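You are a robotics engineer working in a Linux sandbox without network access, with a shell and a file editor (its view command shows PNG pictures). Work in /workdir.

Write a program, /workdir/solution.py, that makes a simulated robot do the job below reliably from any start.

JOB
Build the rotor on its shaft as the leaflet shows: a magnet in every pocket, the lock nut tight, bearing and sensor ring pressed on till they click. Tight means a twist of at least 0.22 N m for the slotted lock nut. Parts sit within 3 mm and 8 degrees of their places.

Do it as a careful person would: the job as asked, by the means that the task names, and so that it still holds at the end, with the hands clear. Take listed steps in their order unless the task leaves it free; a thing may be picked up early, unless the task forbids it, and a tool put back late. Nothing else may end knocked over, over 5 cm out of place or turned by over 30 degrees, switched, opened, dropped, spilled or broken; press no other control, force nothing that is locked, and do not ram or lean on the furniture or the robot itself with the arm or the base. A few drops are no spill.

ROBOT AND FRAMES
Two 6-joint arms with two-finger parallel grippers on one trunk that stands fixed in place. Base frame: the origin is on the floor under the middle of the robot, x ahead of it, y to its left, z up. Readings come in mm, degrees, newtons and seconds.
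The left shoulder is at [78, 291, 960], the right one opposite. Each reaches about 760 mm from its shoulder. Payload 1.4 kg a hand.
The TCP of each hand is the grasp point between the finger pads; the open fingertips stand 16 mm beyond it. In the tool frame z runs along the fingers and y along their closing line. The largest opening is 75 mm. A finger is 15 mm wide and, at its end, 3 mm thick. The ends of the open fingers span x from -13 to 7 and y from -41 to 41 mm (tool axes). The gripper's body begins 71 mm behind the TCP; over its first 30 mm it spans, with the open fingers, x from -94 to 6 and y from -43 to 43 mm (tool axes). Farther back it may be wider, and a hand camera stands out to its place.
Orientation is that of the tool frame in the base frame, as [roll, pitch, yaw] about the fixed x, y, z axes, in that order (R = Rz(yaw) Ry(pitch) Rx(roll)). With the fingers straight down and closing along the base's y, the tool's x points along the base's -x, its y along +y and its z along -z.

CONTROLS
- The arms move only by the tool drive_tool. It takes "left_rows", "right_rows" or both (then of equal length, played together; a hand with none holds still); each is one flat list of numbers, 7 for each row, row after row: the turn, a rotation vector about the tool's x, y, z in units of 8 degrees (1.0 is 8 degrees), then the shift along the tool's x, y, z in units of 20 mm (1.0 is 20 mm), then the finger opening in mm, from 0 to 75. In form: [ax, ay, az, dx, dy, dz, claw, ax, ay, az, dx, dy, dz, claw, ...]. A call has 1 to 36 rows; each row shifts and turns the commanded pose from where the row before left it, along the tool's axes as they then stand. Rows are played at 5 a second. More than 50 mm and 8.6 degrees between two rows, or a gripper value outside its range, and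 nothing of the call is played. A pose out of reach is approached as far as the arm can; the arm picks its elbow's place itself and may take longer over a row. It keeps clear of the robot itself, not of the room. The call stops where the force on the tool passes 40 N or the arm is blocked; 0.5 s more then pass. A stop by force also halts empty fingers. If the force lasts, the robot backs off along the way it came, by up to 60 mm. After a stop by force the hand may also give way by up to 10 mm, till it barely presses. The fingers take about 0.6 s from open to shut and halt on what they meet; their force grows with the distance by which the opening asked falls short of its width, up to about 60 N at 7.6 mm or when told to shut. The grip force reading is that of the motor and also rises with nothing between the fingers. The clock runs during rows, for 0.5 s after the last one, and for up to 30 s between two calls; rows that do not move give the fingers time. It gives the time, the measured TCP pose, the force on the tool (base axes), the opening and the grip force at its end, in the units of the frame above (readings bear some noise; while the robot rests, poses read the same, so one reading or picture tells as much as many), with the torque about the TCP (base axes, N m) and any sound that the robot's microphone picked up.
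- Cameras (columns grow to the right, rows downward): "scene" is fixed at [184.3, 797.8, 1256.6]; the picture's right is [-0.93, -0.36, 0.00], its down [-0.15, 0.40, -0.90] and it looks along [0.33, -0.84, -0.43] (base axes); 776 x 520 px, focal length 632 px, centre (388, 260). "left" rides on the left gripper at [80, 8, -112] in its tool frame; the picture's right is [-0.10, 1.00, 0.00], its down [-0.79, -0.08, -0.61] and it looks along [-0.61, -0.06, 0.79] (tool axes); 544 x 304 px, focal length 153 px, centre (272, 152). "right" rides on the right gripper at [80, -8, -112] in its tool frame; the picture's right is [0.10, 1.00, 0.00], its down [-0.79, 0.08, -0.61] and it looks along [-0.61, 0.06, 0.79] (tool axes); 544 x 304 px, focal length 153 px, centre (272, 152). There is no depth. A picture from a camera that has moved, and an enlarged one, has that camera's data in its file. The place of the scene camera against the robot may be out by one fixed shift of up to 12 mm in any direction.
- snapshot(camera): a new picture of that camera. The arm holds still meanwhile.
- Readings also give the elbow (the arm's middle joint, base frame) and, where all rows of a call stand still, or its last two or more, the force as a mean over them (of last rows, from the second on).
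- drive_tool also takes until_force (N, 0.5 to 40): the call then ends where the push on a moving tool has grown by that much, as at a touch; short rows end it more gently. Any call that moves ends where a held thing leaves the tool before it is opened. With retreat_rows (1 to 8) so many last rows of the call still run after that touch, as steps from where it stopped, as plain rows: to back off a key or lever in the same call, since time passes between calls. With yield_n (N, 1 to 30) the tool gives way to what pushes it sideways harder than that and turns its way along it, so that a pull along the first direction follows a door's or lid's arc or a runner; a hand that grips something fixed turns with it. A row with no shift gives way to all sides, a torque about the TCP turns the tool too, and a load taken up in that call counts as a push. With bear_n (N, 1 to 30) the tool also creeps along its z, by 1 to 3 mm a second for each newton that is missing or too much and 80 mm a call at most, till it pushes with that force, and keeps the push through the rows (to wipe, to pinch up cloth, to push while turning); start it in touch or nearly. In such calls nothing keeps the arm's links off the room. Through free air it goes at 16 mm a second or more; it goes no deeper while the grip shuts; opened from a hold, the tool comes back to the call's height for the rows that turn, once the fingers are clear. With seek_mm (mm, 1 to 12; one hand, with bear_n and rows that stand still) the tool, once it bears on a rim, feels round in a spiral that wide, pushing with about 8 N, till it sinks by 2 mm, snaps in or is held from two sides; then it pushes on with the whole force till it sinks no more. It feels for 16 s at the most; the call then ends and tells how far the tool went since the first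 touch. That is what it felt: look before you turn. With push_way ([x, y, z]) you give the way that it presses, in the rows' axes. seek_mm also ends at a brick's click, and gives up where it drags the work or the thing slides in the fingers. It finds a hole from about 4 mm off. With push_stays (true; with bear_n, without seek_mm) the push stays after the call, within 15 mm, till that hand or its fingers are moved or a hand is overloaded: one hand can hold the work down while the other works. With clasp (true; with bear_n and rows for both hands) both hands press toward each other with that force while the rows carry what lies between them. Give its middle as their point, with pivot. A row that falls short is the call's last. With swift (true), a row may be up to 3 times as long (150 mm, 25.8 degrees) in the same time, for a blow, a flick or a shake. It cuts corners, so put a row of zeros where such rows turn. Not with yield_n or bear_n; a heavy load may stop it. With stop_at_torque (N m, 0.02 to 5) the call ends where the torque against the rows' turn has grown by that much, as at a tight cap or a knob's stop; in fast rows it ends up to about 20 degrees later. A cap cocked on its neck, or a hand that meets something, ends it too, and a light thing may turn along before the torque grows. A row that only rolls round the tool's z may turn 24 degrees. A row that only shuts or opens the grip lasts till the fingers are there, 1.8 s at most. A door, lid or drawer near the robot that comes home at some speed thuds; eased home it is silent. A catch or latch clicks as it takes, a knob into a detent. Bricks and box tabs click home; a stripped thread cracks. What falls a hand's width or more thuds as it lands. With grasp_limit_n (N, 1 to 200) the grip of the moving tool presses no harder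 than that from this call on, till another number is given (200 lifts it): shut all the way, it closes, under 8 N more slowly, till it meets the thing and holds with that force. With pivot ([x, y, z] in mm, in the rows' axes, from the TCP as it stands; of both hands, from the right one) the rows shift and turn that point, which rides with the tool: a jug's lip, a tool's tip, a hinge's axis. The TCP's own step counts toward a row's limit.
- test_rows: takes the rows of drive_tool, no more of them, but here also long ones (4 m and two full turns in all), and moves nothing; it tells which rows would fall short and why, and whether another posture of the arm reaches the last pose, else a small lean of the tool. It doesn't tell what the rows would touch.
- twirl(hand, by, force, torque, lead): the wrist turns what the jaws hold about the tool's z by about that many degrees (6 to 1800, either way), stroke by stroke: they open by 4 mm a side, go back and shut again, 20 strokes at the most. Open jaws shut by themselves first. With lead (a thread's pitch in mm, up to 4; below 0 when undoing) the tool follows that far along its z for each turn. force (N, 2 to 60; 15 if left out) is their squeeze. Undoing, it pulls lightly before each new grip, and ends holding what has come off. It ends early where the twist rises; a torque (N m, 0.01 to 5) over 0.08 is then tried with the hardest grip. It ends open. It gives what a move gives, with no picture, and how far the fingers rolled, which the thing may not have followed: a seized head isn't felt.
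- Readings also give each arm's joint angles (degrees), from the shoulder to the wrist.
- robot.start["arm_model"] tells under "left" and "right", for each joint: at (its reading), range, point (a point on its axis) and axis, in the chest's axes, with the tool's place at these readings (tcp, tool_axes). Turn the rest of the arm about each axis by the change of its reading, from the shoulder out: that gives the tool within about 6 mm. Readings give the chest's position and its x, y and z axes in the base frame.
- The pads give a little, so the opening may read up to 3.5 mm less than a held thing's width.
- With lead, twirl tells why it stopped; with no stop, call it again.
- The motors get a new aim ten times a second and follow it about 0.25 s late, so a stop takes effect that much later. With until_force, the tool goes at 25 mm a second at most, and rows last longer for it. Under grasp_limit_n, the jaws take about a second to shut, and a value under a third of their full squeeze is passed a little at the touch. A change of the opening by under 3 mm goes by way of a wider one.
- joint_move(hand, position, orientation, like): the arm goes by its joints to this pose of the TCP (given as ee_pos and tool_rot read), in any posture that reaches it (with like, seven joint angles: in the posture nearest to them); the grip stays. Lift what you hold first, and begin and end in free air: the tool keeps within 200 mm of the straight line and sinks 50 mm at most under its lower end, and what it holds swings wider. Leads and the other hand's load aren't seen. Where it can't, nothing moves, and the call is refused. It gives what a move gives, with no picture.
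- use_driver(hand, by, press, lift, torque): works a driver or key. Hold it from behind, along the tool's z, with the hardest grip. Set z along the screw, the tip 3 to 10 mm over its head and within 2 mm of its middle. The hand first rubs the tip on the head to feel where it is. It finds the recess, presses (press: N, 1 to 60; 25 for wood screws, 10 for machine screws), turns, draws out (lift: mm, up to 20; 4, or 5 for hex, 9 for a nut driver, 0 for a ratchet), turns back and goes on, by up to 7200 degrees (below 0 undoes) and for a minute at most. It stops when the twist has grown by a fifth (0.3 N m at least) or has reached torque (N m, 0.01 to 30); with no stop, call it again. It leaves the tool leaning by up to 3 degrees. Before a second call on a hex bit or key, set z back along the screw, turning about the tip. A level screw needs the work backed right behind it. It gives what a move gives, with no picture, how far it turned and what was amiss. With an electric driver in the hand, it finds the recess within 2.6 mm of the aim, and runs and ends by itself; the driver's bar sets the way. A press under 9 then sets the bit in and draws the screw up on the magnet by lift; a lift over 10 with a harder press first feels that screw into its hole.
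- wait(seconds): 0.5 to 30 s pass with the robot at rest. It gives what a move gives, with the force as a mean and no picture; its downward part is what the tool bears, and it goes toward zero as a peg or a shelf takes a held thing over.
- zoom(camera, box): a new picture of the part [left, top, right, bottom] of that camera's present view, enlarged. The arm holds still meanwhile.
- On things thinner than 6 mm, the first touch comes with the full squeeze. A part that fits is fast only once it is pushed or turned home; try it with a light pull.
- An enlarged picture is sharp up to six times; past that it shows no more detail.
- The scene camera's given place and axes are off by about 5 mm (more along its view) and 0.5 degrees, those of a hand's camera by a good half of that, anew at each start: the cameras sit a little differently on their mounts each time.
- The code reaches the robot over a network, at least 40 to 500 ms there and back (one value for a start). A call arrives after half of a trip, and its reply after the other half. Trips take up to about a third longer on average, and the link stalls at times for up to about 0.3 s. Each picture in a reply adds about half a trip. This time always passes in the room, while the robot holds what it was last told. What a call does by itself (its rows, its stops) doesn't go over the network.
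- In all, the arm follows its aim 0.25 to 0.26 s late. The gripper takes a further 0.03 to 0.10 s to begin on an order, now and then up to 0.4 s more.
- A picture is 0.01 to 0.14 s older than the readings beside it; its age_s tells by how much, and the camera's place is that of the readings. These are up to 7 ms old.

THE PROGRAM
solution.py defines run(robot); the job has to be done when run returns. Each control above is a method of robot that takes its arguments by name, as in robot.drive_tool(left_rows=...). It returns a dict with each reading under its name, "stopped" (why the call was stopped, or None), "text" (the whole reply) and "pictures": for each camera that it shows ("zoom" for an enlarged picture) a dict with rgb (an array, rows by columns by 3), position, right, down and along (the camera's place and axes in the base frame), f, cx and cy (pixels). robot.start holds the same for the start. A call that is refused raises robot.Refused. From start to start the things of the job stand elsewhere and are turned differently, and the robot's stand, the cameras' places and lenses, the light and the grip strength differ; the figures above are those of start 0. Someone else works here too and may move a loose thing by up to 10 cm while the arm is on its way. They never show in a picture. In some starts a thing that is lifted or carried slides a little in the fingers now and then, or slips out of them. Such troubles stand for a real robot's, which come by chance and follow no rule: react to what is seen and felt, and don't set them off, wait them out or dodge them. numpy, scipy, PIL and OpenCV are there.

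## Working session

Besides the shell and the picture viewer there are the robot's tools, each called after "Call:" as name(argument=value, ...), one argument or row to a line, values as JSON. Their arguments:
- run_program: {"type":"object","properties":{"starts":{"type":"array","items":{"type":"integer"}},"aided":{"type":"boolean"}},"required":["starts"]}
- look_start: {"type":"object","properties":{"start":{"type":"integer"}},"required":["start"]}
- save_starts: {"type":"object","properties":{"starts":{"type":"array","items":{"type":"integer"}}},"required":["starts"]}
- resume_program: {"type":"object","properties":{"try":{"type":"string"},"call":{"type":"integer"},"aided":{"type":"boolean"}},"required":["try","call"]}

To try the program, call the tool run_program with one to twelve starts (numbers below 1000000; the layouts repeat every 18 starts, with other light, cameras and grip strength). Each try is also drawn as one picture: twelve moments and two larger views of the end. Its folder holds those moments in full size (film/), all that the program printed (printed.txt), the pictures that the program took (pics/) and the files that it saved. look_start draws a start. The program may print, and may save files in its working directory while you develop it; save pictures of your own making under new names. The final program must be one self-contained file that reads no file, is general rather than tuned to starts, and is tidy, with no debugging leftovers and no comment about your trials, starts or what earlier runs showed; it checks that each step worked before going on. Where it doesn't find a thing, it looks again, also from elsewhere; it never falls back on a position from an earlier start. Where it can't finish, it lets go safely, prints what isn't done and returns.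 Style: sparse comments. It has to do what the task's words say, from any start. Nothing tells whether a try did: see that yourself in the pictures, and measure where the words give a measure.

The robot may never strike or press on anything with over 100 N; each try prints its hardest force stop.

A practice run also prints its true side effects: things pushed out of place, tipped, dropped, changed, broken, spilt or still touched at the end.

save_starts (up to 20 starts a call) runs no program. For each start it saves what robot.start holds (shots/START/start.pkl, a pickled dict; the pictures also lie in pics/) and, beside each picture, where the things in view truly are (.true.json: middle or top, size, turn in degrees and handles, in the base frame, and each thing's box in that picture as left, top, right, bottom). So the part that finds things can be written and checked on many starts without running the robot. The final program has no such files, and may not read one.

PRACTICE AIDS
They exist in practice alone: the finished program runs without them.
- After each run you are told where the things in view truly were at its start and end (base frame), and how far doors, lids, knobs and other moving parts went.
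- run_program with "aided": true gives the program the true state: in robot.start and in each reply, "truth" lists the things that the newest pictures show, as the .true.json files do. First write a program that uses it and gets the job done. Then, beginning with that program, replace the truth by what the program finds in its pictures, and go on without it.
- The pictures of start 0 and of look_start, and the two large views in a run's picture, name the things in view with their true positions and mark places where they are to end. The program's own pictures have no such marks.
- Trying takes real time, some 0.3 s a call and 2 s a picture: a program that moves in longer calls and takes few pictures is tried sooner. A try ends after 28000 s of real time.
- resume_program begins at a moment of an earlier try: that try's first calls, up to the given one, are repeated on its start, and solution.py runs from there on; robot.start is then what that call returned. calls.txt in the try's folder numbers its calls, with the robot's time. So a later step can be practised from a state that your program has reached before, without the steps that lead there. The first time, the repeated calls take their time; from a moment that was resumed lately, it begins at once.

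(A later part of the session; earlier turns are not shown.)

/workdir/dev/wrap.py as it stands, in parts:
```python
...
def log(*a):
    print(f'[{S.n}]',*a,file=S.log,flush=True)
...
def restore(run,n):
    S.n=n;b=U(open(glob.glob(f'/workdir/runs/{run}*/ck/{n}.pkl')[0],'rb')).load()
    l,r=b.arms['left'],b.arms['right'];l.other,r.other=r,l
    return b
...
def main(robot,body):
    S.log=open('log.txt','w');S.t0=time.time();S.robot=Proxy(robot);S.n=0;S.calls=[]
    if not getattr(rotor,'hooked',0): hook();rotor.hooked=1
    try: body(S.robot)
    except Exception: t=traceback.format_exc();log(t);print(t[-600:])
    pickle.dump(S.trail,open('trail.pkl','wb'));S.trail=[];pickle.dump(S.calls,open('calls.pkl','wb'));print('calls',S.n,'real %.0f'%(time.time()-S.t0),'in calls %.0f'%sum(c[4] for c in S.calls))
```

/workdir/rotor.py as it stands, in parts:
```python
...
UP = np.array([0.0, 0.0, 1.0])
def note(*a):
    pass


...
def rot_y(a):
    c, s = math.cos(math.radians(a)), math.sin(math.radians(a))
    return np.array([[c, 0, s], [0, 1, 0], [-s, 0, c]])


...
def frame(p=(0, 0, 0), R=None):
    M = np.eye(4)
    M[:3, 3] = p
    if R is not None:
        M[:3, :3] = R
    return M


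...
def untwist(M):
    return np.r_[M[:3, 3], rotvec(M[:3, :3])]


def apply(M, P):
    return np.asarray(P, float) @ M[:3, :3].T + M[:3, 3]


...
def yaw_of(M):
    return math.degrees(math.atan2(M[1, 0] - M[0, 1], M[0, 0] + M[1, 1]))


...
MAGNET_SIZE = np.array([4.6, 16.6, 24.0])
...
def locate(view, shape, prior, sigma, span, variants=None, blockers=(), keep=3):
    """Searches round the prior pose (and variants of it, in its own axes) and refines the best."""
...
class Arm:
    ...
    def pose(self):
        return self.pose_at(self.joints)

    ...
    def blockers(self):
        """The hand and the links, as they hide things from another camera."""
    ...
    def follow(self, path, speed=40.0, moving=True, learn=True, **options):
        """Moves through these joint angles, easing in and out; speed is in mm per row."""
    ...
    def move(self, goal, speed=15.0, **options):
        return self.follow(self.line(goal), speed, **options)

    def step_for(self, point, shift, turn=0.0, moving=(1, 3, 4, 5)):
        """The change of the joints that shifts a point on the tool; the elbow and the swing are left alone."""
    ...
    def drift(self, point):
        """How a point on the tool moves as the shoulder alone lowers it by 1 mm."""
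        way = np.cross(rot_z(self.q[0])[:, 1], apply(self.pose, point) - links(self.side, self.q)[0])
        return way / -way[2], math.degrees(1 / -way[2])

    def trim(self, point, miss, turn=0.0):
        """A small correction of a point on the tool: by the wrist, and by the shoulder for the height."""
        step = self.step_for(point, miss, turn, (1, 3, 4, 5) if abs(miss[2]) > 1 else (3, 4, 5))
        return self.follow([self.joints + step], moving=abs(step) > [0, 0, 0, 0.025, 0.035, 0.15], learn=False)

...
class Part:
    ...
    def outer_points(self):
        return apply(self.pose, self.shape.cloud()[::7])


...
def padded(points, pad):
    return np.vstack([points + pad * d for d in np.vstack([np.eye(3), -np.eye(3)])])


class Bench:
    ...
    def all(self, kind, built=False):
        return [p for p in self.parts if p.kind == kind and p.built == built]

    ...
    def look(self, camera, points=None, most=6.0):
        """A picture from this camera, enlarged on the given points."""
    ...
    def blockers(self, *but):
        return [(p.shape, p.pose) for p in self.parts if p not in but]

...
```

```bash
cd /workdir; cat src/f_job.py
```

```text
# ---------------------------------------------------------------- the bench

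NEEDED = {"tray": 2, "stack": 2, "disc": 2, "bearing": 1, "ring": 1, "nut": 1}
LEAST_SCORE = {"ring": 0.5, "tray": 0.8}
FLAT = [20, 20, 2, 0.7, 0.7, 20]


class Part:
    def __init__(self, kind, pose):
        self.kind, self.pose = kind, pose
        self.shape = FIXTURE if kind == "fixture" else SHAPES[kind]
        self.built = kind == "fixture"
        self.tray, self.slot = None, None

    @property
    def spot(self):
        return self.pose[:2, 3]

    def outer_points(self):
        return apply(self.pose, self.shape.cloud()[::7])


def levelled(M, z=TABLE):
    return upright(M[0, 3], M[1, 3], z, yaw_of(M))


def zoom_box(view, points, most=6.0):
    uv = view.project(points)
    low, high = uv.min(0), uv.max(0)
    half = view.size / 2 * np.clip(((high - low) / view.size).max(), 1 / most, 1)
    middle = np.clip((low + high) / 2, half, view.size - half)
    return [float(x) for x in (*(middle - half), *(middle + half))]


def padded(points, pad):
    return np.vstack([points + pad * d for d in np.vstack([np.eye(3), -np.eye(3)])])


class Bench:
    """What stands where, and the two arms that work on it."""

    def __init__(self, robot):
        self.robot = robot
        self.arms = {side: Arm(robot, side) for side in SHOULDER}
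        self.arms["left"].other, self.arms["right"].other = self.arms["right"], self.arms["left"]
        self.lens = {name: View(picture) for name, picture in robot.start["pictures"].items()}
        u, _, vt = np.linalg.svd(self.lens["scene"].camera[:3, :3])
        self.lens["scene"].camera[:3, :3] = u @ vt
        self.parts, self.fixture, self.leaflet = [], None, None

    def all(self, kind, built=False):
        return [p for p in self.parts if p.kind == kind and p.built == built]

    def standing(self):
        held = [arm.held for arm in self.arms.values()]
        return [p for p in self.parts if p not in held]

    # ---- looking

    def look(self, camera, points=None, most=6.0):
        """A picture from this camera, enlarged on the given points."""
        lens, arm = self.lens[camera], self.arms.get(camera)
        if arm:
            lens.camera = arm.pose @ arm.mount
        if points is None:
            picture = self.robot.snapshot(camera=camera)["pictures"][camera]
        else:
            picture = self.robot.zoom(camera=camera, box=zoom_box(lens, points, most))["pictures"]["zoom"]
        view = View(picture, lens.camera.copy())
        if arm:
            view.blockers.append((HandShape(arm.width), arm.pose))
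        for other in self.arms.values():
            if other is not arm:
                view.blockers += other.blockers()
        if self.leaflet is not None:
            view.blockers.append((Leaflet(), self.leaflet))
        return view

    def blockers(self, *but):
        return [(p.shape, p.pose) for p in self.parts if p not in but]

    def identify(self, camera, kind, spot):
        """Takes a close look at a place, and gives the part if one of this kind lies there."""
        part = Part(kind, upright(*spot, TABLE))
        view = self.look(camera, padded(part.outer_points(), 25), 4)
        sigma = [25, 25, 3 if self.leaflet is not None else 10, 1, 1, 10]
        fit = locate(view, part.shape, part.pose, sigma, 16, turns(part.shape.symmetry, 6), self.blockers(), 6)
        part.pose = fit.pose
        whole = len(part.shape.edges(apply(inv(fit.pose), view.camera[:3, 3])))
        if fit.score < LEAST_SCORE.get(kind, 0.62) or fit.count < (0.85 if kind == "tray" else 0.6) * whole:
            return None
        if kind == "nut" and locate(view, SHAPES["bearing"], fit.pose, sigma, 4).score > fit.score:
            return None
        others = [p for p in self.standing() if p.kind != "magnet"]
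        return None if any(norm(p.spot - part.spot) < p.shape.radius + 8 for p in others) else part

    def search(self, camera, kinds):
        """Adds those missing parts of these kinds that this camera shows."""
        view = self.look(camera)
        tints = tint_map(view)
        for kind in kinds:
            for spot in candidates(view, tints, kind, 5):
                if sum(p.kind == kind for p in self.parts) >= NEEDED.get(kind, 1):
                    break
                if view.blocked(np.array([[*spot, TABLE + LOOKS[kind][3]]]), view.blockers + self.blockers()).any():
                    continue
                if any(norm(p.spot - spot) < 25 for p in self.parts if p.kind != "magnet"):
                    continue
                part = self.identify(camera, kind, spot)
                if part:
                    part.pose = part.pose if kind == "fixture" else levelled(part.pose)
                    self.parts.append(part)
        return view, tints

    def missing(self):
        return [kind for kind, n in NEEDED.items() if sum(p.kind == kind for p in self.parts) < n]

    def viewpoints(self):
        """Moves the arms from one lookout to the next, giving the camera that has a new view."""
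        yield "scene"
        for x, y, z, yaw in ((330, 200, 1010, -25), (330, 380, 1010, 20), (480, 200, 960, 0), (430, 60, 990, -10),
                             (470, 380, 940, -45)):
            for side, sign in (("left", 1), ("right", -1)):
                arm = self.arms[side]
                q = arm.solve(frame((x, y * sign, z), leaning(yaw * sign, 0 if x < 400 else 15)))
                if margin(q) > 2 and not arm.held:
                    self.travel(arm, q, 0)
                    yield side
            yield "scene"

    def survey(self):
        for arm in self.arms.values():
            arm.jump(self.park_joints(arm))
        for camera in self.viewpoints():
            self.search(camera, ["fixture"])
            if self.parts:
                break
        else:
            raise Trouble("the fixture was not found")
        self.fixture = self.parts[0]
        views = self.calibrate()
        views.append(self.look("scene"))
        self.leaflet, _ = find_leaflet([(view, tint_map(view)) for view in views])
        for camera in self.viewpoints():
            self.search(camera, self.missing())
            if not self.missing():
                break
        else:
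            raise Trouble("not found: " + ", ".join(self.missing()))
        for tray in self.all("tray"):
            for slot in TRAY_SLOTS:
                magnet = Part("magnet", tray.pose @ slot)
                magnet.tray, magnet.slot = tray, slot
                self.parts.append(magnet)

    # ---- calibration

    def calibrate_mount(self, arm):
        """Finds the camera's place on the hand from the sight of the open fingers."""
        hand = HandShape(arm.width)
        view = self.look(arm.side, padded(apply(arm.pose, [(0, -50, 16), (0, 50, 16), (0, 0, -35)]), 8), 3)
        view.blockers = []
        fit = locate(view, hand, arm.pose, [5, 5, 5, 0.4, 0.4, 0.4], 12)
        if fit.score > 0.7:
            arm.mount = inv(fit.pose) @ view.camera
        return fit.score > 0.7

    def lookouts(self, arm):
        centre = self.fixture.pose[:3, 3]
        out = bearing_from(arm.side, centre)
        for turn, lean, z, near in ((0, 0, 990, 230), (50, 15, 950, 90), (75, 25, 960, 70), (0, 40, 935, 70),
                                    (-70, 25, 960, 70), (-35, 10, 945, 110), (15, 5, 900, 180)):
            for back in range(near, 300, 15):
                p = centre - rot_z(out + turn / 2)[:, 0] * back
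                q = arm.solve(frame((p[0], p[1], z), leaning(out + turn, lean)))
                if margin(q) > 3:
                    yield q
                    break

    def calibrate(self):
        """Fits each arm's joint errors, and the fixture's pose, to views of the fixture."""
        sightings, close_views, wide_views = [], [], []
        first = self.fixture.pose[:3, 3].copy()
        self.fixture.pose = levelled(self.fixture.pose)
        tilts = [twist([0, 0, 0, a, b, 0]) for a in (-4, -2, 0, 2, 4) for b in (-4, -2, 0, 2, 4)]
        for arm in self.arms.values():
            arm.fingers(75)
            calibrated = False
            for k, q in enumerate(list(self.lookouts(arm))):
                self.travel(arm, q)
                calibrated = calibrated or self.calibrate_mount(arm)
                if k == 0:
                    wide_views.append((arm, arm.joints, self.look(arm.side)))
                pad = 50 if k < 2 else 20
                view = self.look(arm.side, padded(self.fixture.outer_points(), pad), 3)
                fit = locate(view, FIXTURE, self.fixture.pose, [20, 20, 20, 4, 4, 10], pad + 10, turns(90, 6))
                fit = locate(view, FIXTURE, fit.pose, [20, 20, 20, 4, 4, 10], 8, tilts, keep=4)
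                if fit.score > 0.65 and calibrated:
                    sightings.append((arm, arm.joints, inv(arm.pose) @ fit.pose))
                    close_views.append((view, fit.pose))
                    self.adjust(sightings, first[:2])
            if sum(s[0] is arm for s in sightings) < 3:
                raise Trouble(f"the {arm.side} camera gets no clear view of the fixture")
        self.fixture.pose = self.fixture.pose @ upright(0, 0, 0, self.key_turn(close_views))
        self.park(arm)
        view = self.look("scene", padded(self.fixture.outer_points(), 30), 4)
        fit = locate(view, FIXTURE, self.fixture.pose, [12, 12, 12, 0.5, 0.5, 0.5], 25)
        if fit.score > 0.65 and fit.count > 150:
            self.lens["scene"].camera[:3, 3] += (self.fixture.pose - fit.pose)[:3, 3]
        for arm, q, view in wide_views:
            view.camera = arm.pose_at(q) @ arm.mount
        return [view for _, _, view in wide_views]

    def adjust(self, sightings, rough_spot):
        spread = np.repeat([2.5, 0.15, 0.7, 0.25], [6, 6, 3, 3])
        arms = list(self.arms.values())

        def misfit(x):
            errors = dict(zip(arms, x[3:].reshape(2, 18)))
            rows = [(x[:2] - rough_spot) / 15] + [e / spread for e in errors.values()]
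            for arm, q, seen in sightings:
                d = untwist(inv(upright(x[0], x[1], TABLE, x[2])) @ arm.pose_at(q, errors[arm]) @ seen)
                d[5] = wrap(d[5], 90)
                rows.append(d / [0.6, 0.6, 0.5, 0.15, 0.15, 0.2])
            return np.concatenate(rows)

        start = np.r_[self.fixture.spot, yaw_of(self.fixture.pose), arms[0].errors, arms[1].errors]
        x = least_squares(misfit, start, loss="soft_l1", max_nfev=15).x
        self.fixture.pose = upright(x[0], x[1], TABLE, x[2])
        arms[0].errors, arms[1].errors = x[3:].reshape(2, 18)

    def key_turn(self, close_views):
        """Which of the four gaps between the bolts the shaft's black key faces."""
        darkness = {turn: [0.4] for turn in (0, 90, 180, 270)}
        key = np.array([(10.2, 0, z) for z in range(60, 106, 5)])
        for view, seen in close_views:
            base = apply(seen, circle(33, 14)[:, :3])
            light = np.median(view.sample(view.rgb, view.project(base)))
            for turn, marks in darkness.items():
                M = seen @ upright(0, 0, 0, turn - 90 * round(wrap(yaw_of(seen) - yaw_of(self.fixture.pose)) / 90))
                P = apply(M, key)
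                P = P[~view.blocked(P, view.blockers + [(Cylinder(8.7, 38, 116), M)], 0.6)]
                if len(P) > 3:
                    marks.append(np.mean(view.sample(view.rgb, view.project(P)).mean(1) < 0.4 * light))
        return max(darkness, key=lambda turn: np.mean(darkness[turn]))

    # ---- getting about

    def obstacles(self, *but):
        clouds = [apply(p.pose, p.shape.cloud()) for p in self.standing() if p not in but]
        if self.leaflet is not None:
            rim = [LEAFLET_SLOPE * t + [0, s * LEAFLET_HALF, 0] for s in (-1, 1) for t in range(0, 306, 8)]
            clouds.append(apply(self.leaflet, rim))
        return np.vstack(clouds) if clouds else np.zeros((0, 3))

    def clearance(self, M, width, cloud, load=None):
        """Room between the hand at this pose and the things; the hand's body counts as 5 mm larger."""
        hand = HandShape(width)
        P = apply(inv(M), cloud)
        P = P[(abs(P - [0, 0, -85]) < [130, 90, 145]).all(1)]
        room = [25.0, room_to_stand(M)]
        if len(P):
            room += [hull.distance(P - shift).min() for hull, shift in hand.pieces]
            room += [hull.distance(P).min() - 5 for hull, _ in hand.body]
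        corners = apply(M, hand.corners())
        room.append(corners[-32:, 2].min() - TABLE - 5)
        if load is not None:
            carried = apply(M, load)
            corners = np.vstack([corners, carried])
            if len(P):
                room.append(norm(P[:, None] - load[None], axis=2).min() - 5)
        if self.leaflet is not None:
            room.append(Leaflet.face.distance(apply(inv(self.leaflet), corners)).min() - 3)
        return min(room)

    def park_joints(self, arm):
        return PARK + [35 if arm.side == "left" else -35, 0, 0, 0, 0, 0]

    def park(self, arm):
        if abs(arm.joints - self.park_joints(arm)).max() > 6:
            self.follow_route(arm, self.park_joints(arm))

    def travel(self, arm, goal, opening=None):
        """Takes the arm through free air to these joint angles, with the other one out of the way."""
        for other in self.arms.values():
            if other is not arm:
                self.park(other)
        if opening is not None:
            arm.opening = float(opening)
        self.follow_route(arm, goal)

    def follow_route(self, arm, goal):
        def lifted(q, z):
            p = arm.pose_at(q)[:3, 3] - SHOULDER[arm.side]
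            return q - [0, max(0.0, math.degrees((z - SHOULDER[arm.side][2] - p[2]) / norm(p))), 0, 0, 0, 0]

        def drawn_in(q):
            return np.r_[q[0], PARK[1:4], q[4:]]

        start, cloud = arm.joints, self.obstacles()
        load = apply(arm.grip, arm.held.shape.cloud()[::23]) if arm.held else None
        width = max(arm.width, arm.opening)

        def room(q):
            M = arm.pose_at(q)
            return min(self.clearance(M, width, cloud, load), M[2, 3] - TABLE - 20)

        routes = [[goal]] + [[lifted(start, z), lifted(goal, z), goal] for z in (860, 950, 1010)]
        routes += [[lifted(start, z), drawn_in(start), drawn_in(goal), lifted(goal, z), goal] for z in (950, 0)]
        ends, best = (room(start), room(goal)), None
        for route in routes:
            path = [q for a, b in itertools.pairwise([start] + route)
                    for q in np.linspace(a, b, int(abs((b - a) * [1, 1, 0.7, 0.5, 0.4, 0.3]).max() / 1.5) + 2)[1:]]
            places = np.array([forward(arm.side, q)[:3, 3] for q in [start] + path])
            gone = np.cumsum(norm(np.diff(places, axis=0), axis=1))
            wanted = np.minimum(20, np.minimum(ends[0] + 0.15 * gone, ends[1] + 0.15 * (gone[-1] - gone))) - 2
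            spare = min(room(q) - w for q, w in zip(path, wanted))
            if best is None or spare > best[0]:
                best = spare, path
            if spare >= 0:
                break
        if not arm.follow(best[1]):
            arm.jump(lifted(arm.q, 960))
            raise Trouble(f"the {arm.side} arm was stopped on its way")
```

```bash
cd /workdir; cat src/g_pick.py src/h_build.py; cat dev/wrap.py dev/last.sh dev/ed.py dev/sh.py; ls dev
```

```text
# ---------------------------------------------------------------- picking up

# width across the fingers, opening to approach with, height of the fingertips' corner, squeeze, weight
HOLD = {"disc": (58.0, 75, 1.8, 40, 1.5), "stack": (58.0, 75, 14.0, 60, 3.6), "nut": (30.0, 44, 3.2, 30, 0.4),
        "bearing": (32.0, 46, 2.5, 60, 0.4), "ring": (34.0, 48, 2.5, 60, 0.1), "magnet": (16.6, 27, 14.5, 60, 0.1)}
LEANS = range(5, 56, 5)
HOVER = 50.0


def hand_on(kind, pose, heading, lean):
    """The tool's pose for holding a part that stands upright at this pose."""
    R = leaning(heading, lean)
    corner = pose[:3, 3] + UP * HOLD[kind][2] - rot_z(heading)[:, 0] * (2.0 if kind != "magnet" else 1.2)
    return frame(corner - R @ [FINGER_EDGE, 0, FINGER_TIP], R)


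def squared(grip):
    """The grip with the magnet's width along the closing line, and its x pointing away from the camera."""
    up = grip[:3, 2] * [1, 0, 1] / norm(grip[[0, 2], 2])
    return frame(grip[:3, 3], np.array([np.cross([0, 1, 0], up), [0, 1, 0], up]).T)


class Plan:
    def __init__(self, cost, arm, lean, heading, goal=None, goal_heading=None):
        self.cost, self.arm, self.lean, self.heading = cost, arm, lean, heading
        self.goal, self.goal_heading = goal, goal_heading


class Picker(Bench):

    def strain(self, arm, M, heading, rise):
        """How awkward this tool pose is, up to rise mm above it; infinite if out of reach."""
        spare = min(margin(arm.solve(raised(M, dz))) for dz in (0, rise))
        if spare < 3 or room_to_stand(M) < 3:
            return math.inf
        return (wrap(heading - bearing_from(arm.side, M[:3, 3])) / 55) ** 2 + max(0.0, 10 - spare) ** 2 / 15

    def crowding(self, M, width, cloud, rises=(0, 15, 35), least=1.0):
        room = min(self.clearance(raised(M, dz), width, cloud) for dz in rises)
        return math.inf if room < least else max(0.0, least + 7 - room) ** 2 / 12

    def grasps(self, kind, pose, headings=None, rise=HOVER):
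        """Reachable ways to hold the part at this pose, by arm and lean."""
        ways = {}
        for arm in self.arms.values():
            out = bearing_from(arm.side, pose[:3, 3])
            for heading in range(-180, 180, 10) if headings is None else headings:
                if abs(wrap(heading - out)) > 112:
                    continue
                for lean in LEANS:
                    cost = self.strain(arm, hand_on(kind, pose, heading, lean), heading, rise)
                    if cost < math.inf:
                        ways.setdefault((arm, lean), []).append((cost, heading))
        return ways

    @staticmethod
    def cheapest(plans, extra):
        """The best plan once a slow further cost is added; None if all are ruled out."""
        best = None
        for plan in sorted(plans, key=lambda p: p.cost):
            if best and plan.cost >= best.cost:
                break
            plan.cost += extra(plan)
            if plan.cost < (best.cost if best else math.inf):
                best = plan
        return best

    def pick_crowding(self, part):
        cloud, known = self.obstacles(part), {}

        def extra(plan):
            key = plan.heading, plan.lean
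            if key not in known:
                known[key] = self.crowding(hand_on(part.kind, part.pose, *key), HOLD[part.kind][1], cloud)
            return known[key]
        return extra

    def sight_tray(self, arm, tray, span):
        view = self.look(arm.side, padded(tray.outer_points(), span))
        sigma = [span, span, 3, 0.7, 0.7, span / 2]
        fit = locate(view, SLOTTED_TRAY, tray.pose, sigma, span, turns(12, 4) if span > 8 else None, self.blockers(tray))
        if fit.score < 0.6 or fit.count < 50:
            return False
        self.move_tray(tray, fit.pose)
        return True

    def move_tray(self, tray, pose):
        tray.pose = pose
        for magnet in self.parts:
            if magnet.tray is tray:
                magnet.pose = pose @ magnet.slot

    def sight(self, arm, part, span=14.0):
        """Measures a part on the table from this hand, and its neighbours with it."""
        if part.tray:
            return self.sight_tray(arm, part.tray, span)
        view = self.look(arm.side, padded(part.outer_points(), span + 4), 5)
        variants = None
        if part.shape.symmetry == 360:
            variants = turns(360, 6 if span > 8 else 60)
        elif part.shape.symmetry:
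            variants = turns(part.shape.symmetry, 6) if span > 8 else None
        fit = locate(view, part.shape, part.pose, [span, span, 1.5, 0.5, 0.5, 4], span, variants, self.blockers(part), 6)
        if fit.score < LEAST_SCORE.get(part.kind, 0.62) - 0.07 or fit.count < 40:
            return False
        part.pose = levelled(fit.pose, fit.pose[2, 3])
        return True

    def find_again(self, part, arm):
        """Searches for a part that is not where it was, first from where the hand is."""
        self.parts.remove(part)
        for camera in itertools.chain([arm.side], self.viewpoints()):
            self.search(camera, [part.kind])
            if part.kind not in self.missing():
                part.pose = self.parts.pop().pose
                break
        else:
            raise Trouble(f"a {part.kind} was not found again")
        self.parts.append(part)

    def fetch(self, part, make_plan):
        """Picks up a part by a plan that is made anew whenever the part turns out to lie elsewhere."""
        for _ in range(6):
            plan = make_plan(part)
            arm, planned = plan.arm, part.pose
            self.travel(arm, arm.solve(raised(hand_on(part.kind, planned, plan.heading, plan.lean), HOVER)),
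                        HOLD[part.kind][1])
            if not self.sight(arm, part):
                self.find_again(part, arm)
                continue
            turn = wrap(yaw_of(part.pose) - yaw_of(planned)) if part.shape.symmetry == 360 else 0
            if abs(turn) < 6 and norm(part.spot - planned[:2, 3]) < 10:
                if self.grab(arm, part, plan.heading + turn, plan.lean):
                    return plan
        raise Trouble(f"a {part.kind} could not be picked up")

    def steer(self, arm, goal, point, within):
        """Brings the tool to the goal, judged at a point in the tool's axes, mostly with the wrist alone."""
        for _ in range(4):
            miss = apply(goal, point) - apply(arm.pose, point)
            turn = rotvec(goal[:3, :3] @ arm.pose[:3, :3].T)
            if norm(miss[:2]) < within and abs(miss[2]) < max(within, 0.8) and norm(turn) < 2:
                return
            if norm(miss[:2]) > 4 or abs(miss[2]) > 4 or norm(turn) > 2:
                arm.move(goal, 8)
            else:
                arm.trim(point, miss, turn[2])

    def grab(self, arm, part, heading, lean):
        """From above the part, closes the fingers on it and lifts it; tells whether it is held."""
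        width, opening, height, squeeze, weight = HOLD[part.kind]
        tip = [FINGER_EDGE, 0, FINGER_TIP]
        arm.move(raised(hand_on(part.kind, part.pose, heading, lean), part.shape.height - height + 5))
        if not part.tray and not self.sight(arm, part, 6):
            return False
        goal = hand_on(part.kind, part.pose, heading, lean)
        arm.move(raised(goal, 1.5), 8)
        self.steer(arm, goal, tip, 1.2)
        arm.fingers(0, squeeze)
        if not width - 5 < arm.width < width + 1.5:
            arm.fingers(opening)
            return False
        if part.tray:
            self.sight(arm, part, 5)
        arm.held, arm.grip, arm.weight = part, inv(arm.pose) @ part.pose, weight
        if part.kind == "magnet":
            part.tray, arm.grip = None, squared(arm.grip)
        arm.grip[1, 3] = 0
        arm.move(raised(goal, 35))
        return part.kind == "magnet" or self.check_hold(arm, span=6)

    def check_hold(self, arm, view=None, span=2.5):
        """Measures how the held part sits in the fingers."""
        part = arm.held
        part.pose = arm.pose @ arm.grip
        view = view or self.look(arm.side, padded(part.outer_points(), 10), 5)
        sigma = [span, span, span, 1.5, 1.5, 0.1 if part.kind == "disc" else 1.5]
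        fit = locate(view, part.shape, part.pose, sigma, span, None, self.blockers(part))
        if fit.score < 0.5:
            return False
        part.pose, arm.grip = fit.pose, inv(arm.pose) @ fit.pose
        return True


# ---------------------------------------------------------------- building

COLLAR = 50.5
SHOULDERS = [(SHAFT_TOP, 3.5), (142.0, 2.4), (131.0, 1.2), (116.0, 0.55)]  # height, and play of a bore over it


class Builder(Picker):

    def top(self):
        """Height above the table at which the next part will sit."""
        return COLLAR + sum(p.shape.height for p in self.parts if p.built and p.kind in ("disc", "stack"))

    def plan_slide(self, part):
        """A grip that takes a keyed part from the table onto the shaft."""
        seat = self.fixture.pose @ frame((0, 0, self.top()))
        turn = yaw_of(seat) - yaw_of(part.pose)
        plans = []
        for (arm, lean), ways in self.grasps(part.kind, part.pose).items():
            for cost, heading in ways:
                M = hand_on(part.kind, seat, heading + turn, lean)
                cost += 2 * self.strain(arm, M, heading + turn, SHAFT_TOP + 16 - self.top())
                cost += ((lean - 25) / 14) ** 2 + (self.drop(part.kind, lean) / 12) ** 2
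                if cost < math.inf:
                    plans.append(Plan(cost, arm, lean, heading, seat, heading + turn))
        return self.cheapest(plans, self.pick_crowding(part))

    def drop(self, kind, lean):
        """How far above its seat a part must be let go for the hand to clear the shaft's end."""
        room = 72 / math.cos(math.radians(lean)) + HOLD[kind][2] - 3
        return max(0.0, SHAFT_TOP - self.top() - room)

    def see_shaft(self, arm):
        """The fixture's pose as this hand sees it now, with the held part measured in the same picture."""
        arm.held.pose = arm.pose @ arm.grip
        base = apply(self.fixture.pose, circle(48, 14, step=20)[:, :3])
        view = self.look(arm.side, padded(np.vstack([base, arm.held.outer_points()]), 5))
        if not self.check_hold(arm, view, 6):
            raise Trouble("lost sight of held")
        fit = locate(view, FIXTURE, self.fixture.pose, [3, 3, 2, 0.4, 0.4, 0.5], 6, None, self.blockers(self.fixture))
        return fit.pose

    def slide_on(self, arm, lean):
        part = arm.held
        self.travel(arm, arm.solve(self.fixture.pose @ frame((0, 0, SHAFT_TOP + 16)) @ inv(arm.grip)))
        twists = iter([0, -4, 4, -8, 8, -12, 12])
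        for _ in range(30):
            F = self.see_shaft(arm)
            at = inv(F) @ part.pose
            height, off = at[2, 3], norm(at[:2, 3])
            note("at", untwist(at))
            if height < 109:
                break
            stops = [z for z, play in SHOULDERS if z < height + 1 and off + 0.05 * (height - z) > play]
            if stops:
                self.steer(arm, F @ frame((0, 0, stops[0] + 2.5)) @ inv(arm.grip), arm.grip[:3, 3], 0.3)
            else:
                arm.move(F @ upright(0, 0, 103, next(twists)) @ inv(arm.grip), 4)
        arm.move(F @ upright(0, 0, self.top() + self.drop(part.kind, lean), yaw_of(at)) @ inv(arm.grip), 8)
        self.let_go(arm, 75)
        part.pose, part.built = self.fixture.pose @ frame((0, 0, self.top())), True
        arm.move(raised(arm.pose, 25))
        view = self.look(arm.side, padded(part.outer_points(), 10))
        locate(view, part.shape, part.pose, [2, 2, 2, 0.4, 0.4, 2], 6, None, self.blockers(part))

    def let_go(self, arm, opening):
        arm.held.pose = arm.pose @ arm.grip
        arm.held, arm.weight = None, 0.0
        arm.fingers(opening)

    def pocket(self, k, level):
        return self.fixture.pose @ upright(0, 0, level, POCKET_ANGLES[k]) @ frame((POCKET_RADIUS, 0, 0))

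    def magnet_ways(self, pose, cloud, width, rise, least):
        """The cheapest heading, for each arm and lean, with the fingers across the width of a magnet at this pose."""
        best = {}
        for key, ways in self.grasps("magnet", pose, [yaw_of(pose), yaw_of(pose) + 180], rise).items():
            for cost, heading in ways:
                cost += self.crowding(hand_on("magnet", pose, heading, key[1]), width, cloud, (0, 12), least)
                if cost < best.get(key, (math.inf,))[0]:
                    best[key] = cost, heading
        return best

    def plan_magnets(self, magnets, pockets):
        """Pairs magnets with pockets; gives (magnet, pocket, plan) for each pair that can be done directly."""
        picks = [self.magnet_ways(m.pose, self.obstacles(m), HOLD["magnet"][1], HOVER, 1) for m in magnets]
        shaft = apply(self.fixture.pose, FIXTURE.cloud())
        puts = [self.magnet_ways(self.pocket(k, level - 9), shaft, 16.6, 25, -0.6) for k, level in pockets]
        plans = {}
        for (i, pick), (j, put) in itertools.product(enumerate(picks), enumerate(puts)):
            options = [Plan(pick[key][0] + 2 * put[key][0] + ((key[1] - 22) / 14) ** 2, *key, pick[key][1],
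                            goal_heading=put[key][1]) for key in pick if key in put]
            if options:
                plans[i, j] = min(options, key=lambda p: p.cost)
        costs = [[plans[i, j].cost if (i, j) in plans else 1e3 for j in range(len(puts))] for i in range(len(picks))]
        return [(magnets[i], pockets[j], plans.get((i, j))) for i, j in zip(*linear_sum_assignment(costs))]


"""dev harness: logs calls, draws fits, keeps checkpoints"""
import sys,os,time,pickle,json,traceback,io,glob
sys.path.insert(0,'/workdir');sys.path.insert(0,'/workdir/dev')
import numpy as np,cv2
import rotor
np.set_printoptions(precision=2,suppress=True,linewidth=220)
class S: n=0;log=None;calls=[];t0=0;bench=None;robot=None;truth=None;k=0;trail=[]
def log(*a):
    print(f'[{S.n}]',*a,file=S.log,flush=True)
class Proxy:
    def __init__(s,r): s._r=r;s.start=r.start;s.Refused=r.Refused
    def __getattr__(s,name):
        if name.startswith('_'): raise AttributeError(name)
        f=getattr(s._r,name)
        def call(**k):
            t=time.time();S.n+=1
            try:r=f(**k)
            except Exception as e: log('REFUSED',name,e);raise
            e={a:b for a,b in r.items() if a!='pictures'}
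            if r.get('pictures'): e['pictures']={c:{a:b for a,b in p.items() if a!='rgb'} for c,p in r['pictures'].items()}
            if r.get('truth'): S.truth=r['truth']
            S.calls.append((S.n,name,k,e,time.time()-t))
            if r.get('stopped') or 'reach' in r.get('text','') or 'ound' in r.get('text',''): log('TEXT',name,r.get('stopped'),'|',' / '.join(l for l in r['text'].split('\n') if not l.startswith(('left_','right_','chest','time_s')))[:400])
            return r
        return call
class P(pickle.Pickler):
    def persistent_id(s,o):
        if isinstance(o,Proxy):return 'robot'
        if isinstance(o,rotor.Shape) and name_of(o)!='Shape': return name_of(o)
class U(pickle.Unpickler):
    def persistent_load(s,i): return S.robot if i=='robot' else rotor.FIXTURE if i=='fixture' else rotor.SHAPES[i] if i in rotor.SHAPES else getattr(rotor,i)
def checkpoint(b,tag=''):
    os.makedirs('ck',exist_ok=True);P(open(f'ck/{S.n}.pkl','wb')).dump(b);log('CHECKPOINT',tag,'real %.0f'%(time.time()-S.t0))
def restore(run,n):
    S.n=n;b=U(open(glob.glob(f'/workdir/runs/{run}*/ck/{n}.pkl')[0],'rb')).load()
    l,r=b.arms['left'],b.arms['right'];l.other,r.other=r,l
    return b
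def draw(view,items,k=2):
    im=cv2.resize(np.clip(view.rgb,0,255).astype('uint8'),None,fx=k,fy=k,interpolation=cv2.INTER_CUBIC)
    for shape,M,bl,col in items:
        for a in view.trace(shape,M,bl)[0]: cv2.circle(im,(int(a[0]*k),int(a[1]*k)),1,col,-1)
    return im
def name_of(shape): return 'fixture' if shape is rotor.FIXTURE else ([k for k,v in rotor.SHAPES.items() if v is shape]+[k for k,v in vars(rotor).items() if v is shape]+[type(shape).__name__])[0]
def hook():
    loc=rotor.locate
    def locate(view,shape,prior,sigma,span,variants=None,blockers=(),keep=3):
        f=loc(view,shape,prior,sigma,span,variants,blockers,keep)
        log('  fit',name_of(shape),'%.2f'%f.score,f.count,rotor.untwist(np.linalg.inv(prior)@f.pose))
        view.__dict__.setdefault('drawn',{})[name_of(shape),tuple((f.pose[:3,3]/15).round())]=(shape,f.pose,blockers,(255,0,0) if f.score>.5 else (255,255,0))
        os.makedirs('fit',exist_ok=True);cv2.imwrite(f'fit/{view.__dict__.setdefault("num",S.n)}.jpg',draw(view,view.drawn.values())[...,::-1],[1,85])
        S.k+=1;P(open(f'fit/{view.num}_{S.k}.pkl','wb')).dump((dict(f=view.f,cx=view.centre[0],cy=view.centre[1]),view.camera,view.blockers,shape,prior,sigma,span,variants,blockers,keep,f))
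        return f
    rotor.locate=locate;rotor.note=log
    fol=rotor.Arm.follow
    def follow(s,path,*a,**k):
        q0=s.joints;r=fol(s,path,*a,**k);g=np.atleast_2d(path)[-1]
        S.trail.append((s.side,s.q.copy(),s.aim-s.q+s.sag(s.q),s.way.copy(),s.joints-q0,s.weight,k.get('learn',True)));log('  mv',s.side[0],'dq',(g-q0).round(1),'err',s.joints-g,'mm',s.pose[:3,3]-s.pose_at(g)[:3,3]);return r
    rotor.Arm.follow=follow
def main(robot,body):
    S.log=open('log.txt','w');S.t0=time.time();S.robot=Proxy(robot);S.n=0;S.calls=[]
    if not getattr(rotor,'hooked',0): hook();rotor.hooked=1
    try: body(S.robot)
    except Exception: t=traceback.format_exc();log(t);print(t[-600:])
    pickle.dump(S.trail,open('trail.pkl','wb'));S.trail=[];pickle.dump(S.calls,open('calls.pkl','wb'));print('calls',S.n,'real %.0f'%(time.time()-S.t0),'in calls %.0f'%sum(c[4] for c in S.calls))
d=$(ls -d /workdir/runs/* | tail -1); echo $d; cat $d/log.txt | cut -c1-${1:-150}
def sub(f,a,b,c=1):
    f='/workdir/'+f;s=open(f).read();assert a in s,(f,a);open(f,'w').write(s.replace(a,b,c))
def cut(f,a,b,new):
    f='/workdir/'+f;s=open(f).read();i=s.index(a);j=s.index(b,i) if b else len(s);open(f,'w').write(s[:i]+new+s[j:])
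import sys,glob,cv2,numpy as np,os
sys.path.insert(0,'/workdir/dev')
import base,pics
# usage: sh.py run cols scale n1 n2 ...  (fit overlay if there, else raw picture; prefix r for raw)
run,cols,scale=sys.argv[1],int(sys.argv[2]),float(sys.argv[3]);ims=[]
if os.path.exists('/workdir/v/a.png'):os.remove('/workdir/v/a.png')
d=glob.glob(f'/workdir/runs/{run}*')[0]
for n in sys.argv[4:]:
    f=f'{d}/fit/{n}.jpg'
    if os.path.exists(f): im=cv2.imread(f)[...,::-1]
    else: im=pics.raw(run,int(n.lstrip("r")))
    im=cv2.resize(im,(int(1088*scale),int(1088*scale*im.shape[0]/im.shape[1])),interpolation=cv2.INTER_AREA if im.shape[1]>1088*scale else cv2.INTER_CUBIC)
    cv2.putText(im,n,(4,16),0,.55,(255,255,0),2);ims.append(im)
base.sheet(ims,cols,'a')
__pycache__
base.py
body.py
body2.py
build.sh
ed.py
fx0.py
fx008.npy
g1.py
g2.py
g3.py
g4.py
g5.py
g6.py
g7.py
g8.py
gfit.py
jt.py
kin0.py
last.sh
lay0.pkl
pics.py
sh.py
t1.pkl
t1.py
t2.py
t3.py
t4.py
t5.py
tv.py
tv2.py
wrap.py
```

View /workdir/start0/pics/000_scene.png

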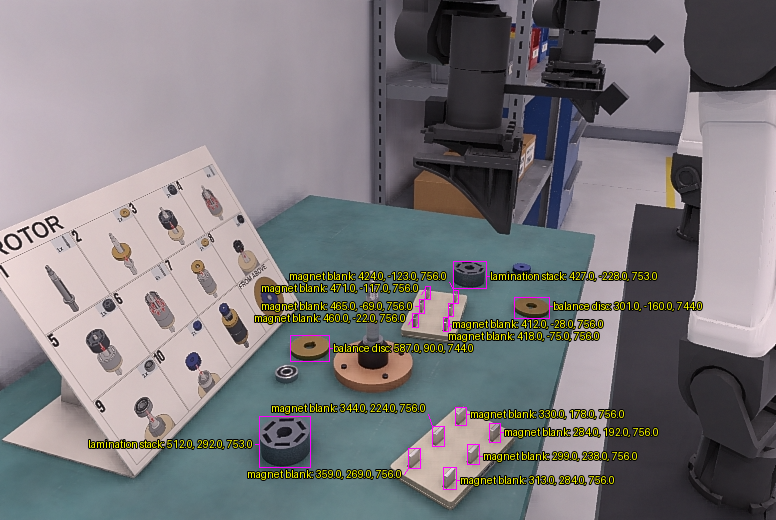

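```bash
cd /workdir; ls runs; ls runs/026*; grep -v 'mv r' runs/026*/log.txt | cut -c1-150 | head -90
```

```text
002_start1
003_start0
004_start1
005_start0
006_start0
007_start0
008_start0
009_start1
010_start0
011_start0
012_start0
013_start0
014_start0
015_start0
016_start0
017_start0
018_start0
019_start0
020_start0
021_start0
022_start0
023_start0
024_start0
025_start0
026_start0
calls.pkl
calls.txt
film
film.png
fit
log.txt
pics
printed.txt
solution.py
trail.pkl
[168]   fit stack 0.88 173 [-2.93 -0.41 -0.68 -0.12  0.25 -0.62]
[168] TRIAL 0 0 1 8 5
[170]   fit stack 0.85 179 [-2.01 -0.03  2.03 -0.15  0.19 -1.07]
[170]  hover [-0.5  -2.04  0.03] [-4.94  8.27  0.96]
[171]  trim [-2.91 -2.97  0.49]
[172]  trim [ 0.95 -3.69  5.84]
[173]  trim [ 0.06 -2.02  4.62]
[174]  trim [-1.79 -2.14  4.21]
[175]  touch [-2.87 -1.87 -2.39]
[176]  drag [-1.53 -1.82 -7.71]
[177]   fit stack 0.84 132 [-1.23  0.91 -0.06 -0.07 -0.81 -1.06]
[177]  seen [-1.64 -0.81 -5.84] [-3.84  8.13 -0.25]
[178] TRIAL 0 0 -1 8 5
[180]   fit stack 0.88 176 [-1.49 -0.19 -0.18 -0.12 -0.03 -1.31]
[180]  hover [-0.9  -0.16  8.86] [ 4.39  8.77 -0.06]
[181]  trim [-1.6  -1.32  3.  ]
[182]  touch [-2.37 -1.57 -0.52]
[183]  drag [-0.12 -1.1  -1.43]
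[184]   fit stack 0.84 143 [-1.84  0.26 -0.56 -0.82 -0.23 -1.25]
[184]  seen [-0.9  -1.55 -1.18] [4.38 8.75 0.02]
[185] TRIAL 1.2 1.2 1 8 5
[187]   fit stack 0.86 187 [-1.68 -0.02  2.01 -0.11  0.12 -1.45]
[187]  hover [ 0.67 -2.83  1.83] [-4.42  8.97  0.43]
[188]  trim [-1.81 -1.66 -0.36]
[189]  trim [-0.39 -1.05  0.82]
[190]  trim [-1.75 -0.68  1.87]
[191]  trim [-1.35 -0.79  1.13]
[192]  touch [-1.93 -0.65 -5.74]
[193]  drag [-1.15 -0.87 -7.67]
[194]   fit stack 0.85 131 [-1.87  0.29 -0.11 -0.26 -0.8  -1.26]
[194]  seen [-1.75 -0.74 -5.82] [-3.28  9.01 -0.14]
[195] TRIAL -1.5 1.2 1 8 5
[197]   fit stack 0.89 200 [-1.3   0.18  2.06 -0.17  0.12 -1.61]
[197]  hover [-0.33 -1.73  5.19] [-5.39  8.78  0.67]
[198]  trim [-3.27 -1.19  2.88]
[199]  touch [-5.13 -0.7   0.27]
[200]  drag [-0.87 -1.5  -4.14]
[201]   fit stack 0.84 137 [-0.85  0.77 -0.36 -0.07 -0.89 -1.2 ]
[201]  seen [-1.09 -0.87 -1.93] [-4.45  8.44 -0.26]
[202] TRIAL 1.2 -1.5 1 8 5
[204]   fit stack 0.90 175 [-1.6   0.18  0.3  -0.14  0.02 -1.34]
[204]  hover [-1.08 -4.39  7.79] [-5.35  9.1   0.47]
[205]  trim [ 1.98 -4.58  9.37]
[206]  trim [ 1.35 -4.05  8.23]
[207]  trim [ 1.23 -4.02  7.83]
[208]  touch [-1.26 -3.36 -1.1 ]
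[209]  drag [-0.45 -3.51 -1.41]
[210]   fit stack 0.84 142 [-1.74  0.02 -0.32 -0.38 -0.31 -1.32]
[210]  seen [-0.67 -3.7  -0.94] [-4.85  9.02 -0.08]
[211] TRIAL -1.5 -1.5 1 8 5
[213]   fit stack 0.89 199 [-1.41  0.37  1.75 -0.09  0.07 -1.69]
[213]  hover [ 0.27 -4.21  5.85] [-5.19  8.48  0.75]
[214]  trim [-2.27 -4.16  3.71]
[215]  touch [-3.76 -3.77 -0.46]
[216]  drag [-0.44 -4.05 -3.11]
[217]   fit stack 0.87 140 [-1.34  0.47 -0.63 -0.3  -0.31 -1.52]
[217]  seen [-0.61 -3.87 -0.88] [-4.76  8.73 -0.25]
[218] TRIAL 0 0 1 11 6
[220]   fit stack 0.89 171 [-1.87 -0.17  0.66 -0.13  0.09 -1.61]
[220]  hover [-1.12 -3.34  6.28] [-6.07 11.32  0.69]
[221]  trim [-1.24 -2.29  6.8 ]
[222]  touch [-2.7  -1.93 -1.43]
[223]  drag [-1.03 -2.23 -1.87]
[224]   fit stack 0.85 144 [-2.52 -0.47 -0.32 -0.42 -0.5  -0.6 ]
[224]  seen [-1.61 -2.49 -1.12] [-5.35 11.13 -0.84]
[225] TRIAL 1.2 1.2 -1 8 5
[227]   fit stack 0.86 173 [-1.66  0.65  0.02 -0.53 -0.07 -1.09]
[227]  hover [-1.22 -1.09  5.79] [4.96 8.98 0.19]
[228]  trim [ 0.17 -0.67  7.14]
[229]  touch [-2.97 -1.74 -1.67]
[230]  drag [-0.89 -2.05 -1.79]
[231]   fit stack 0.83 144 [-1.41  0.7  -0.58 -0.89 -0.36 -1.36]
[231]  seen [-0.86 -2.2  -1.32] [5.18 8.85 0.53]
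[232] TRIAL -1.5 -1.5 -1 8 5
[234]   fit stack 0.87 203 [-1.96 -0.2   1.97 -0.18  0.12 -1.41]
[234]  hover [-0.59 -1.64  5.56] [ 5.32  8.93 -0.29]
[235]  trim [-1.96 -2.16  3.95]
[236]  trim [-2.25 -4.2   4.1 ]
[237]  trim [-4.28 -4.39  2.33]
[238]  trim [-2.51 -2.96  2.75]
[239]  touch [-2.94 -3.09  0.31]
[240]  drag [ 1.5  -1.6  -2.02]
[241]   fit stack 0.84 160 [-2.12  0.16 -0.4  -1.16 -0.23 -1.54]
[241]  seen [ 0.83 -2.1   0.16] [4.76 8.   0.02]
```

```bash
cd /workdir
cat > src/i_magnets.py <<'E'
# ---------------------------------------------------------------- magnets

TIPPED = rot_y(8)  # a magnet enters with its leading edge lowest
LEADING_EDGE = np.array([MAGNET_SIZE[0] / 2, 0.0, 0.0])


def tipped_at(mouth, x, y=0.0):
    return mouth @ frame(LEADING_EDGE + [x, y, 0], TIPPED) @ frame(-LEADING_EDGE)


class MagnetFitter(Builder):

    def see_pocket(self, arm, mouth):
        """The pocket's mouth as this hand sees it now."""
        stack, magnet = self.all("stack", True)[-1], arm.held
        magnet.pose = arm.pose @ arm.grip
        view = self.look(arm.side, padded(np.vstack([magnet.outer_points(), stack.outer_points()]), 3))
        fit = locate(view, stack.shape, stack.pose, [5, 5, 5, 0.5, 0.5, 2], 6, None, self.blockers(stack))
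        return fit.pose @ inv(stack.pose) @ mouth

    def enter(self, arm, mouth, seen, aim):
        """Lands the held magnet's leading edge in the pocket and drags it in; gives the mouth as last seen."""
        edge = apply(arm.grip, LEADING_EDGE)

        def at():
            return apply(inv(seen) @ arm.pose, edge) - LEADING_EDGE

        def above(height):
            return frame(-arm.drift(edge)[0] * height) @ tipped_at(seen, *aim) @ inv(arm.grip)

        arm.move(above(7), 8)
        seen = self.see_pocket(arm, mouth)
        note(" hover", at())
        for _ in range(5):
            height = at()[2]
            miss = apply(above(np.clip(height, 2.5, 8)), edge) - apply(arm.pose, edge)
            turn = -yaw_of(inv(seen) @ arm.pose @ arm.grip)
            if (abs(miss @ seen[:3, :2]) < [1.0, 0.4]).all() and abs(turn) < 1.5 and height > 0.7:
                break
            arm.trim(edge, miss, turn)
            note(" trim", at())
        shoulder = np.eye(6)[1]
        arm.follow([arm.joints + shoulder * arm.drift(edge)[1] * (at()[2] + 2.5)], 3, shoulder > 0, learn=False)
        x, y, z = at()
        note(" touch", at())
        steps = [arm.step_for(edge, seen[:3, :3] @ [1 - x, -y, depth - z]) for depth in (min(z, 0) - 3, -11)]
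        arm.follow(arm.joints + steps, 2, abs(steps[-1]) > 0.01, learn=False)
        note(" drag", at())
        return self.see_pocket(arm, mouth)


E
cat dev/build.sh; sh dev/build.sh
cat > solution.py <<'E'
import sys;sys.path.insert(0,'/workdir/dev')
from wrap import *
from rotor import *
import rotor as R
def body(robot):
    b=restore('022',167);b.__class__=MagnetFitter;arm=b.arms['right'];m=arm.held;stack=b.all('stack',True)[-1];mouth=stack.pose@b.rel
    G=b.see_pocket(arm,mouth)
    for x,y in [(-1.6,0)]*5+[(-1.6,.5),(-1.6,-.5),(-.8,0),(-2.8,0),(-1.6,.9),(-1.6,-.9)]:
        log('TRIAL',x,y)
        G=b.enter(arm,mouth,G,(x,y));a=untwist(inv(G)@arm.pose@arm.grip);log(' seen',a)
        arm.follow([arm.joints+arm.step_for(arm.grip[:3,3],UP*(4-a[2]))],4)
def run(robot): main(robot,body)
E
```

```text
cat /workdir/src/*.py > /workdir/rotor.py
```

Call:
resume_program(
  try="022_start0",
  call=167,
)

```text
start 0: the program ran to its end; ended at 378 s after 94 calls; force stops 0; side effects: ro magnet is still touched; picture: runs/027_start0/film.png
truly, at the start (base frame, mm): balance disc middle [587.0, 90.0, 744.0], turned -92.0 degrees; lamination stack middle [512.0, 292.0, 753.0], turned 83.0 degrees; magnet blank middle [313.0, 284.0, 756.0], turned -18.0 degrees; magnet blank middle [299.0, 238.0, 756.0], turned -18.0 degrees; magnet blank middle [284.0, 192.0, 756.0], turned -18.0 degrees; magnet blank middle [359.0, 269.0, 756.0], turned -18.0 degrees; magnet blank middle [344.0, 224.0, 756.0], turned -18.0 degrees; magnet blank middle [330.0, 178.0, 756.0], turned -18.0 degrees; lamination stack middle [427.0, -228.0, 753.0], turned -92.0 degrees; magnet blank middle [412.0, -28.0, 756.0], turned 7.0 degrees; magnet blank middle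 [418.0, -75.0, 756.0], turned 7.0 degrees; magnet blank middle [424.0, -123.0, 756.0], turned 7.0 degrees; magnet blank middle [460.0, -22.0, 756.0], turned 7.0 degrees; magnet blank middle [465.0, -69.0, 756.0], turned 7.0 degrees; magnet blank middle [471.0, -117.0, 756.0], turned 7.0 degrees; balance disc middle [301.0, -160.0, 744.0], turned 87.0 degrees
truly, at the end (base frame, mm): balance disc middle [480.0, 100.0, 795.0], turned -87.0 degrees; lamination stack middle [512.0, 292.0, 753.0], turned 83.0 degrees; magnet blank middle [313.0, 284.0, 756.0], turned -18.0 degrees; magnet blank middle [299.0, 238.0, 756.0], turned -18.0 degrees; magnet blank middle [284.0, 192.0, 756.0], turned -18.0 degrees; magnet blank middle [359.0, 269.0, 756.0], turned -18.0 degrees; magnet blank middle [344.0, 224.0, 756.0], turned -18.0 degrees; magnet blank middle [330.0, 178.0, 756.0], turned -18.0 degrees; lamination stack middle [480.0, 100.0, 812.0], turned -92.0 degrees; magnet blank middle [469.0, 83.0, 831.0], turned 58.0 degrees; magnet blank middle [418.0, -76.0, 756.0], turned 7.0 degrees; magnet blank middle [459.0, -22.0, 756.0], turned 7.0 degrees; magnet blank middle [465.0, -70.0, 756.0], turned 7.0 degrees; magnet blank middle [471.0, -117.0, 756.0], turned 7.0 degrees; slotted lock nut middle [733.0, -74.0, 745.0], turned 62.0 degrees; rotor bearing middle [584.0, 163.0, 745.0], turned -121.0 degrees
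calls 261 real 207 in calls 205
```

```bash
cd /workdir; sh dev/last.sh | grep -v 'mv r\|fit st'
```

```text
/workdir/runs/027_start0
[168] TRIAL -1.6 0
[170]  hover [-1.97 -0.73  5.47]
[171]  trim [-0.74 -1.55  6.38]
[172]  trim [ 1.98 -0.38  7.17]
[173]  trim [-0.66  0.11  6.37]
[174]  trim [-0.44 -0.76  6.63]
[175]  touch [-2.13 -0.24 -2.21]
[176]  drag [-1.09 -0.36 -6.25]
[177]  seen [-1.6  -0.32 -5.84  0.38  8.36  0.17]
[178] TRIAL -1.6 0
[180]  hover [-1.59 -1.09  0.42]
[181]  trim [-3.39  0.61  1.27]
[182]  trim [-1.66  0.08  1.89]
[183]  touch [-2.08  0.21  0.01]
[184]  drag [-0.89 -0.04 -4.58]
[185]  seen [-1.37 -0.12 -3.79  0.5   8.76  0.15]
[186] TRIAL -1.6 0
[188]  hover [ 3.71 -1.2   5.48]
[189]  trim [ 0.12 -1.02  3.71]
[190]  trim [-2.15 -0.07  3.17]
[191]  trim [-1.25  0.15  3.34]
[192]  touch [-0.12 -0.21 -1.87]
[193]  drag [ 0.89 -0.47 -2.19]
[194]  seen [ 0.18  0.16  0.51  0.49  8.92 -0.66]
[195] TRIAL -1.6 0
[197]  hover [ 0.25 -1.33  0.36]
[198]  trim [-2.47 -0.19  5.82]
[199]  trim [ 0.37 -1.07  5.87]
[200]  trim [-0.27 -0.08  5.7 ]
[201]  touch [-1.56  0.31 -0.86]
[202]  drag [ 0.11 -0.05 -2.15]
[203]  seen [ 0.04  0.16  0.36  0.69  8.54 -0.49]
[204] TRIAL -1.6 0
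[206]  hover [-0.02 -0.66  1.28]
[207]  trim [ 1.73 -1.25  8.2 ]
[208]  trim [-0.85 -0.45  6.71]
[209]  touch [-2.67  0.07 -2.11]
[210]  drag [-1.36 -0.25 -8.41]
[211]  seen [-1.73  0.11 -6.19  0.35  9.23  0.16]
[212] TRIAL -1.6 0.5
[214]  hover [ 1.49 -0.67  2.9 ]
[215]  trim [-0.98  0.4   1.93]
[216]  touch [-2.14  0.75 -2.41]
[217]  drag [-0.32  0.37 -2.84]
[218]  seen [-0.67  0.32 -0.22  0.41  8.97 -0.1 ]
[219] TRIAL -1.6 -0.5
[221]  hover [ 1.79 -1.06  4.48]
[222]  trim [-2.43 -0.38  2.74]
[223]  trim [-2.33 -0.41  2.78]
[224]  trim [ 0.39 -0.99  3.86]
[225]  trim [-0.44 -0.73  3.71]
[226]  touch [-2.11 -0.24 -3.64]
[227]  drag [-0.79 -0.5  -7.17]
[228]  seen [-1.61 -0.38 -5.09  0.42  9.09  0.04]
[229] TRIAL -0.8 0
[231]  hover [ 2.13 -0.84  5.06]
[232]  trim [ 0.88 -0.46  6.07]
[233]  touch [-0.79  0.03 -0.88]
[234]  drag [-1.34  0.24 -8.22]
[235]  seen [-1.65  0.18 -5.63  0.34  9.36  0.13]
[236] TRIAL -2.8 0
[238]  hover [ 0.68 -0.54  4.64]
[239]  trim [-1.05 -0.86  2.89]
[240]  trim [-4.96  0.31  1.87]
[241]  trim [-0.41 -0.85  3.14]
[242]  trim [-2.03 -0.36  2.8 ]
[243]  touch [-3.52  0.07 -2.15]
[244]  drag [-1.3  -0.47 -7.69]
[245]  seen [-1.67 -0.12 -5.6   0.18  8.88  0.06]
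[246] TRIAL -1.6 0.9
[248]  hover [ 2.62  1.48 10.82]
[249]  trim [-0.04  0.49  6.86]
[250]  touch [-2.47  1.22 -3.91]
[251]  drag [-1.71  0.99 -8.31]
[252]  seen [-1.59 -0.24 -5.66 -0.4   9.2   0.1 ]
[253] TRIAL -1.6 -0.9
[255]  hover [-0.46 -0.78  8.29]
[256]  trim [ 1.32 -1.86  9.41]
[257]  trim [-0.46 -1.25  6.49]
[258]  touch [-2.27 -0.74 -0.93]
[259]  drag [-1.59 -0.1  -6.57]
[260]  seen [-1.62 -0.29 -5.75  0.16  9.13  0.08]
```

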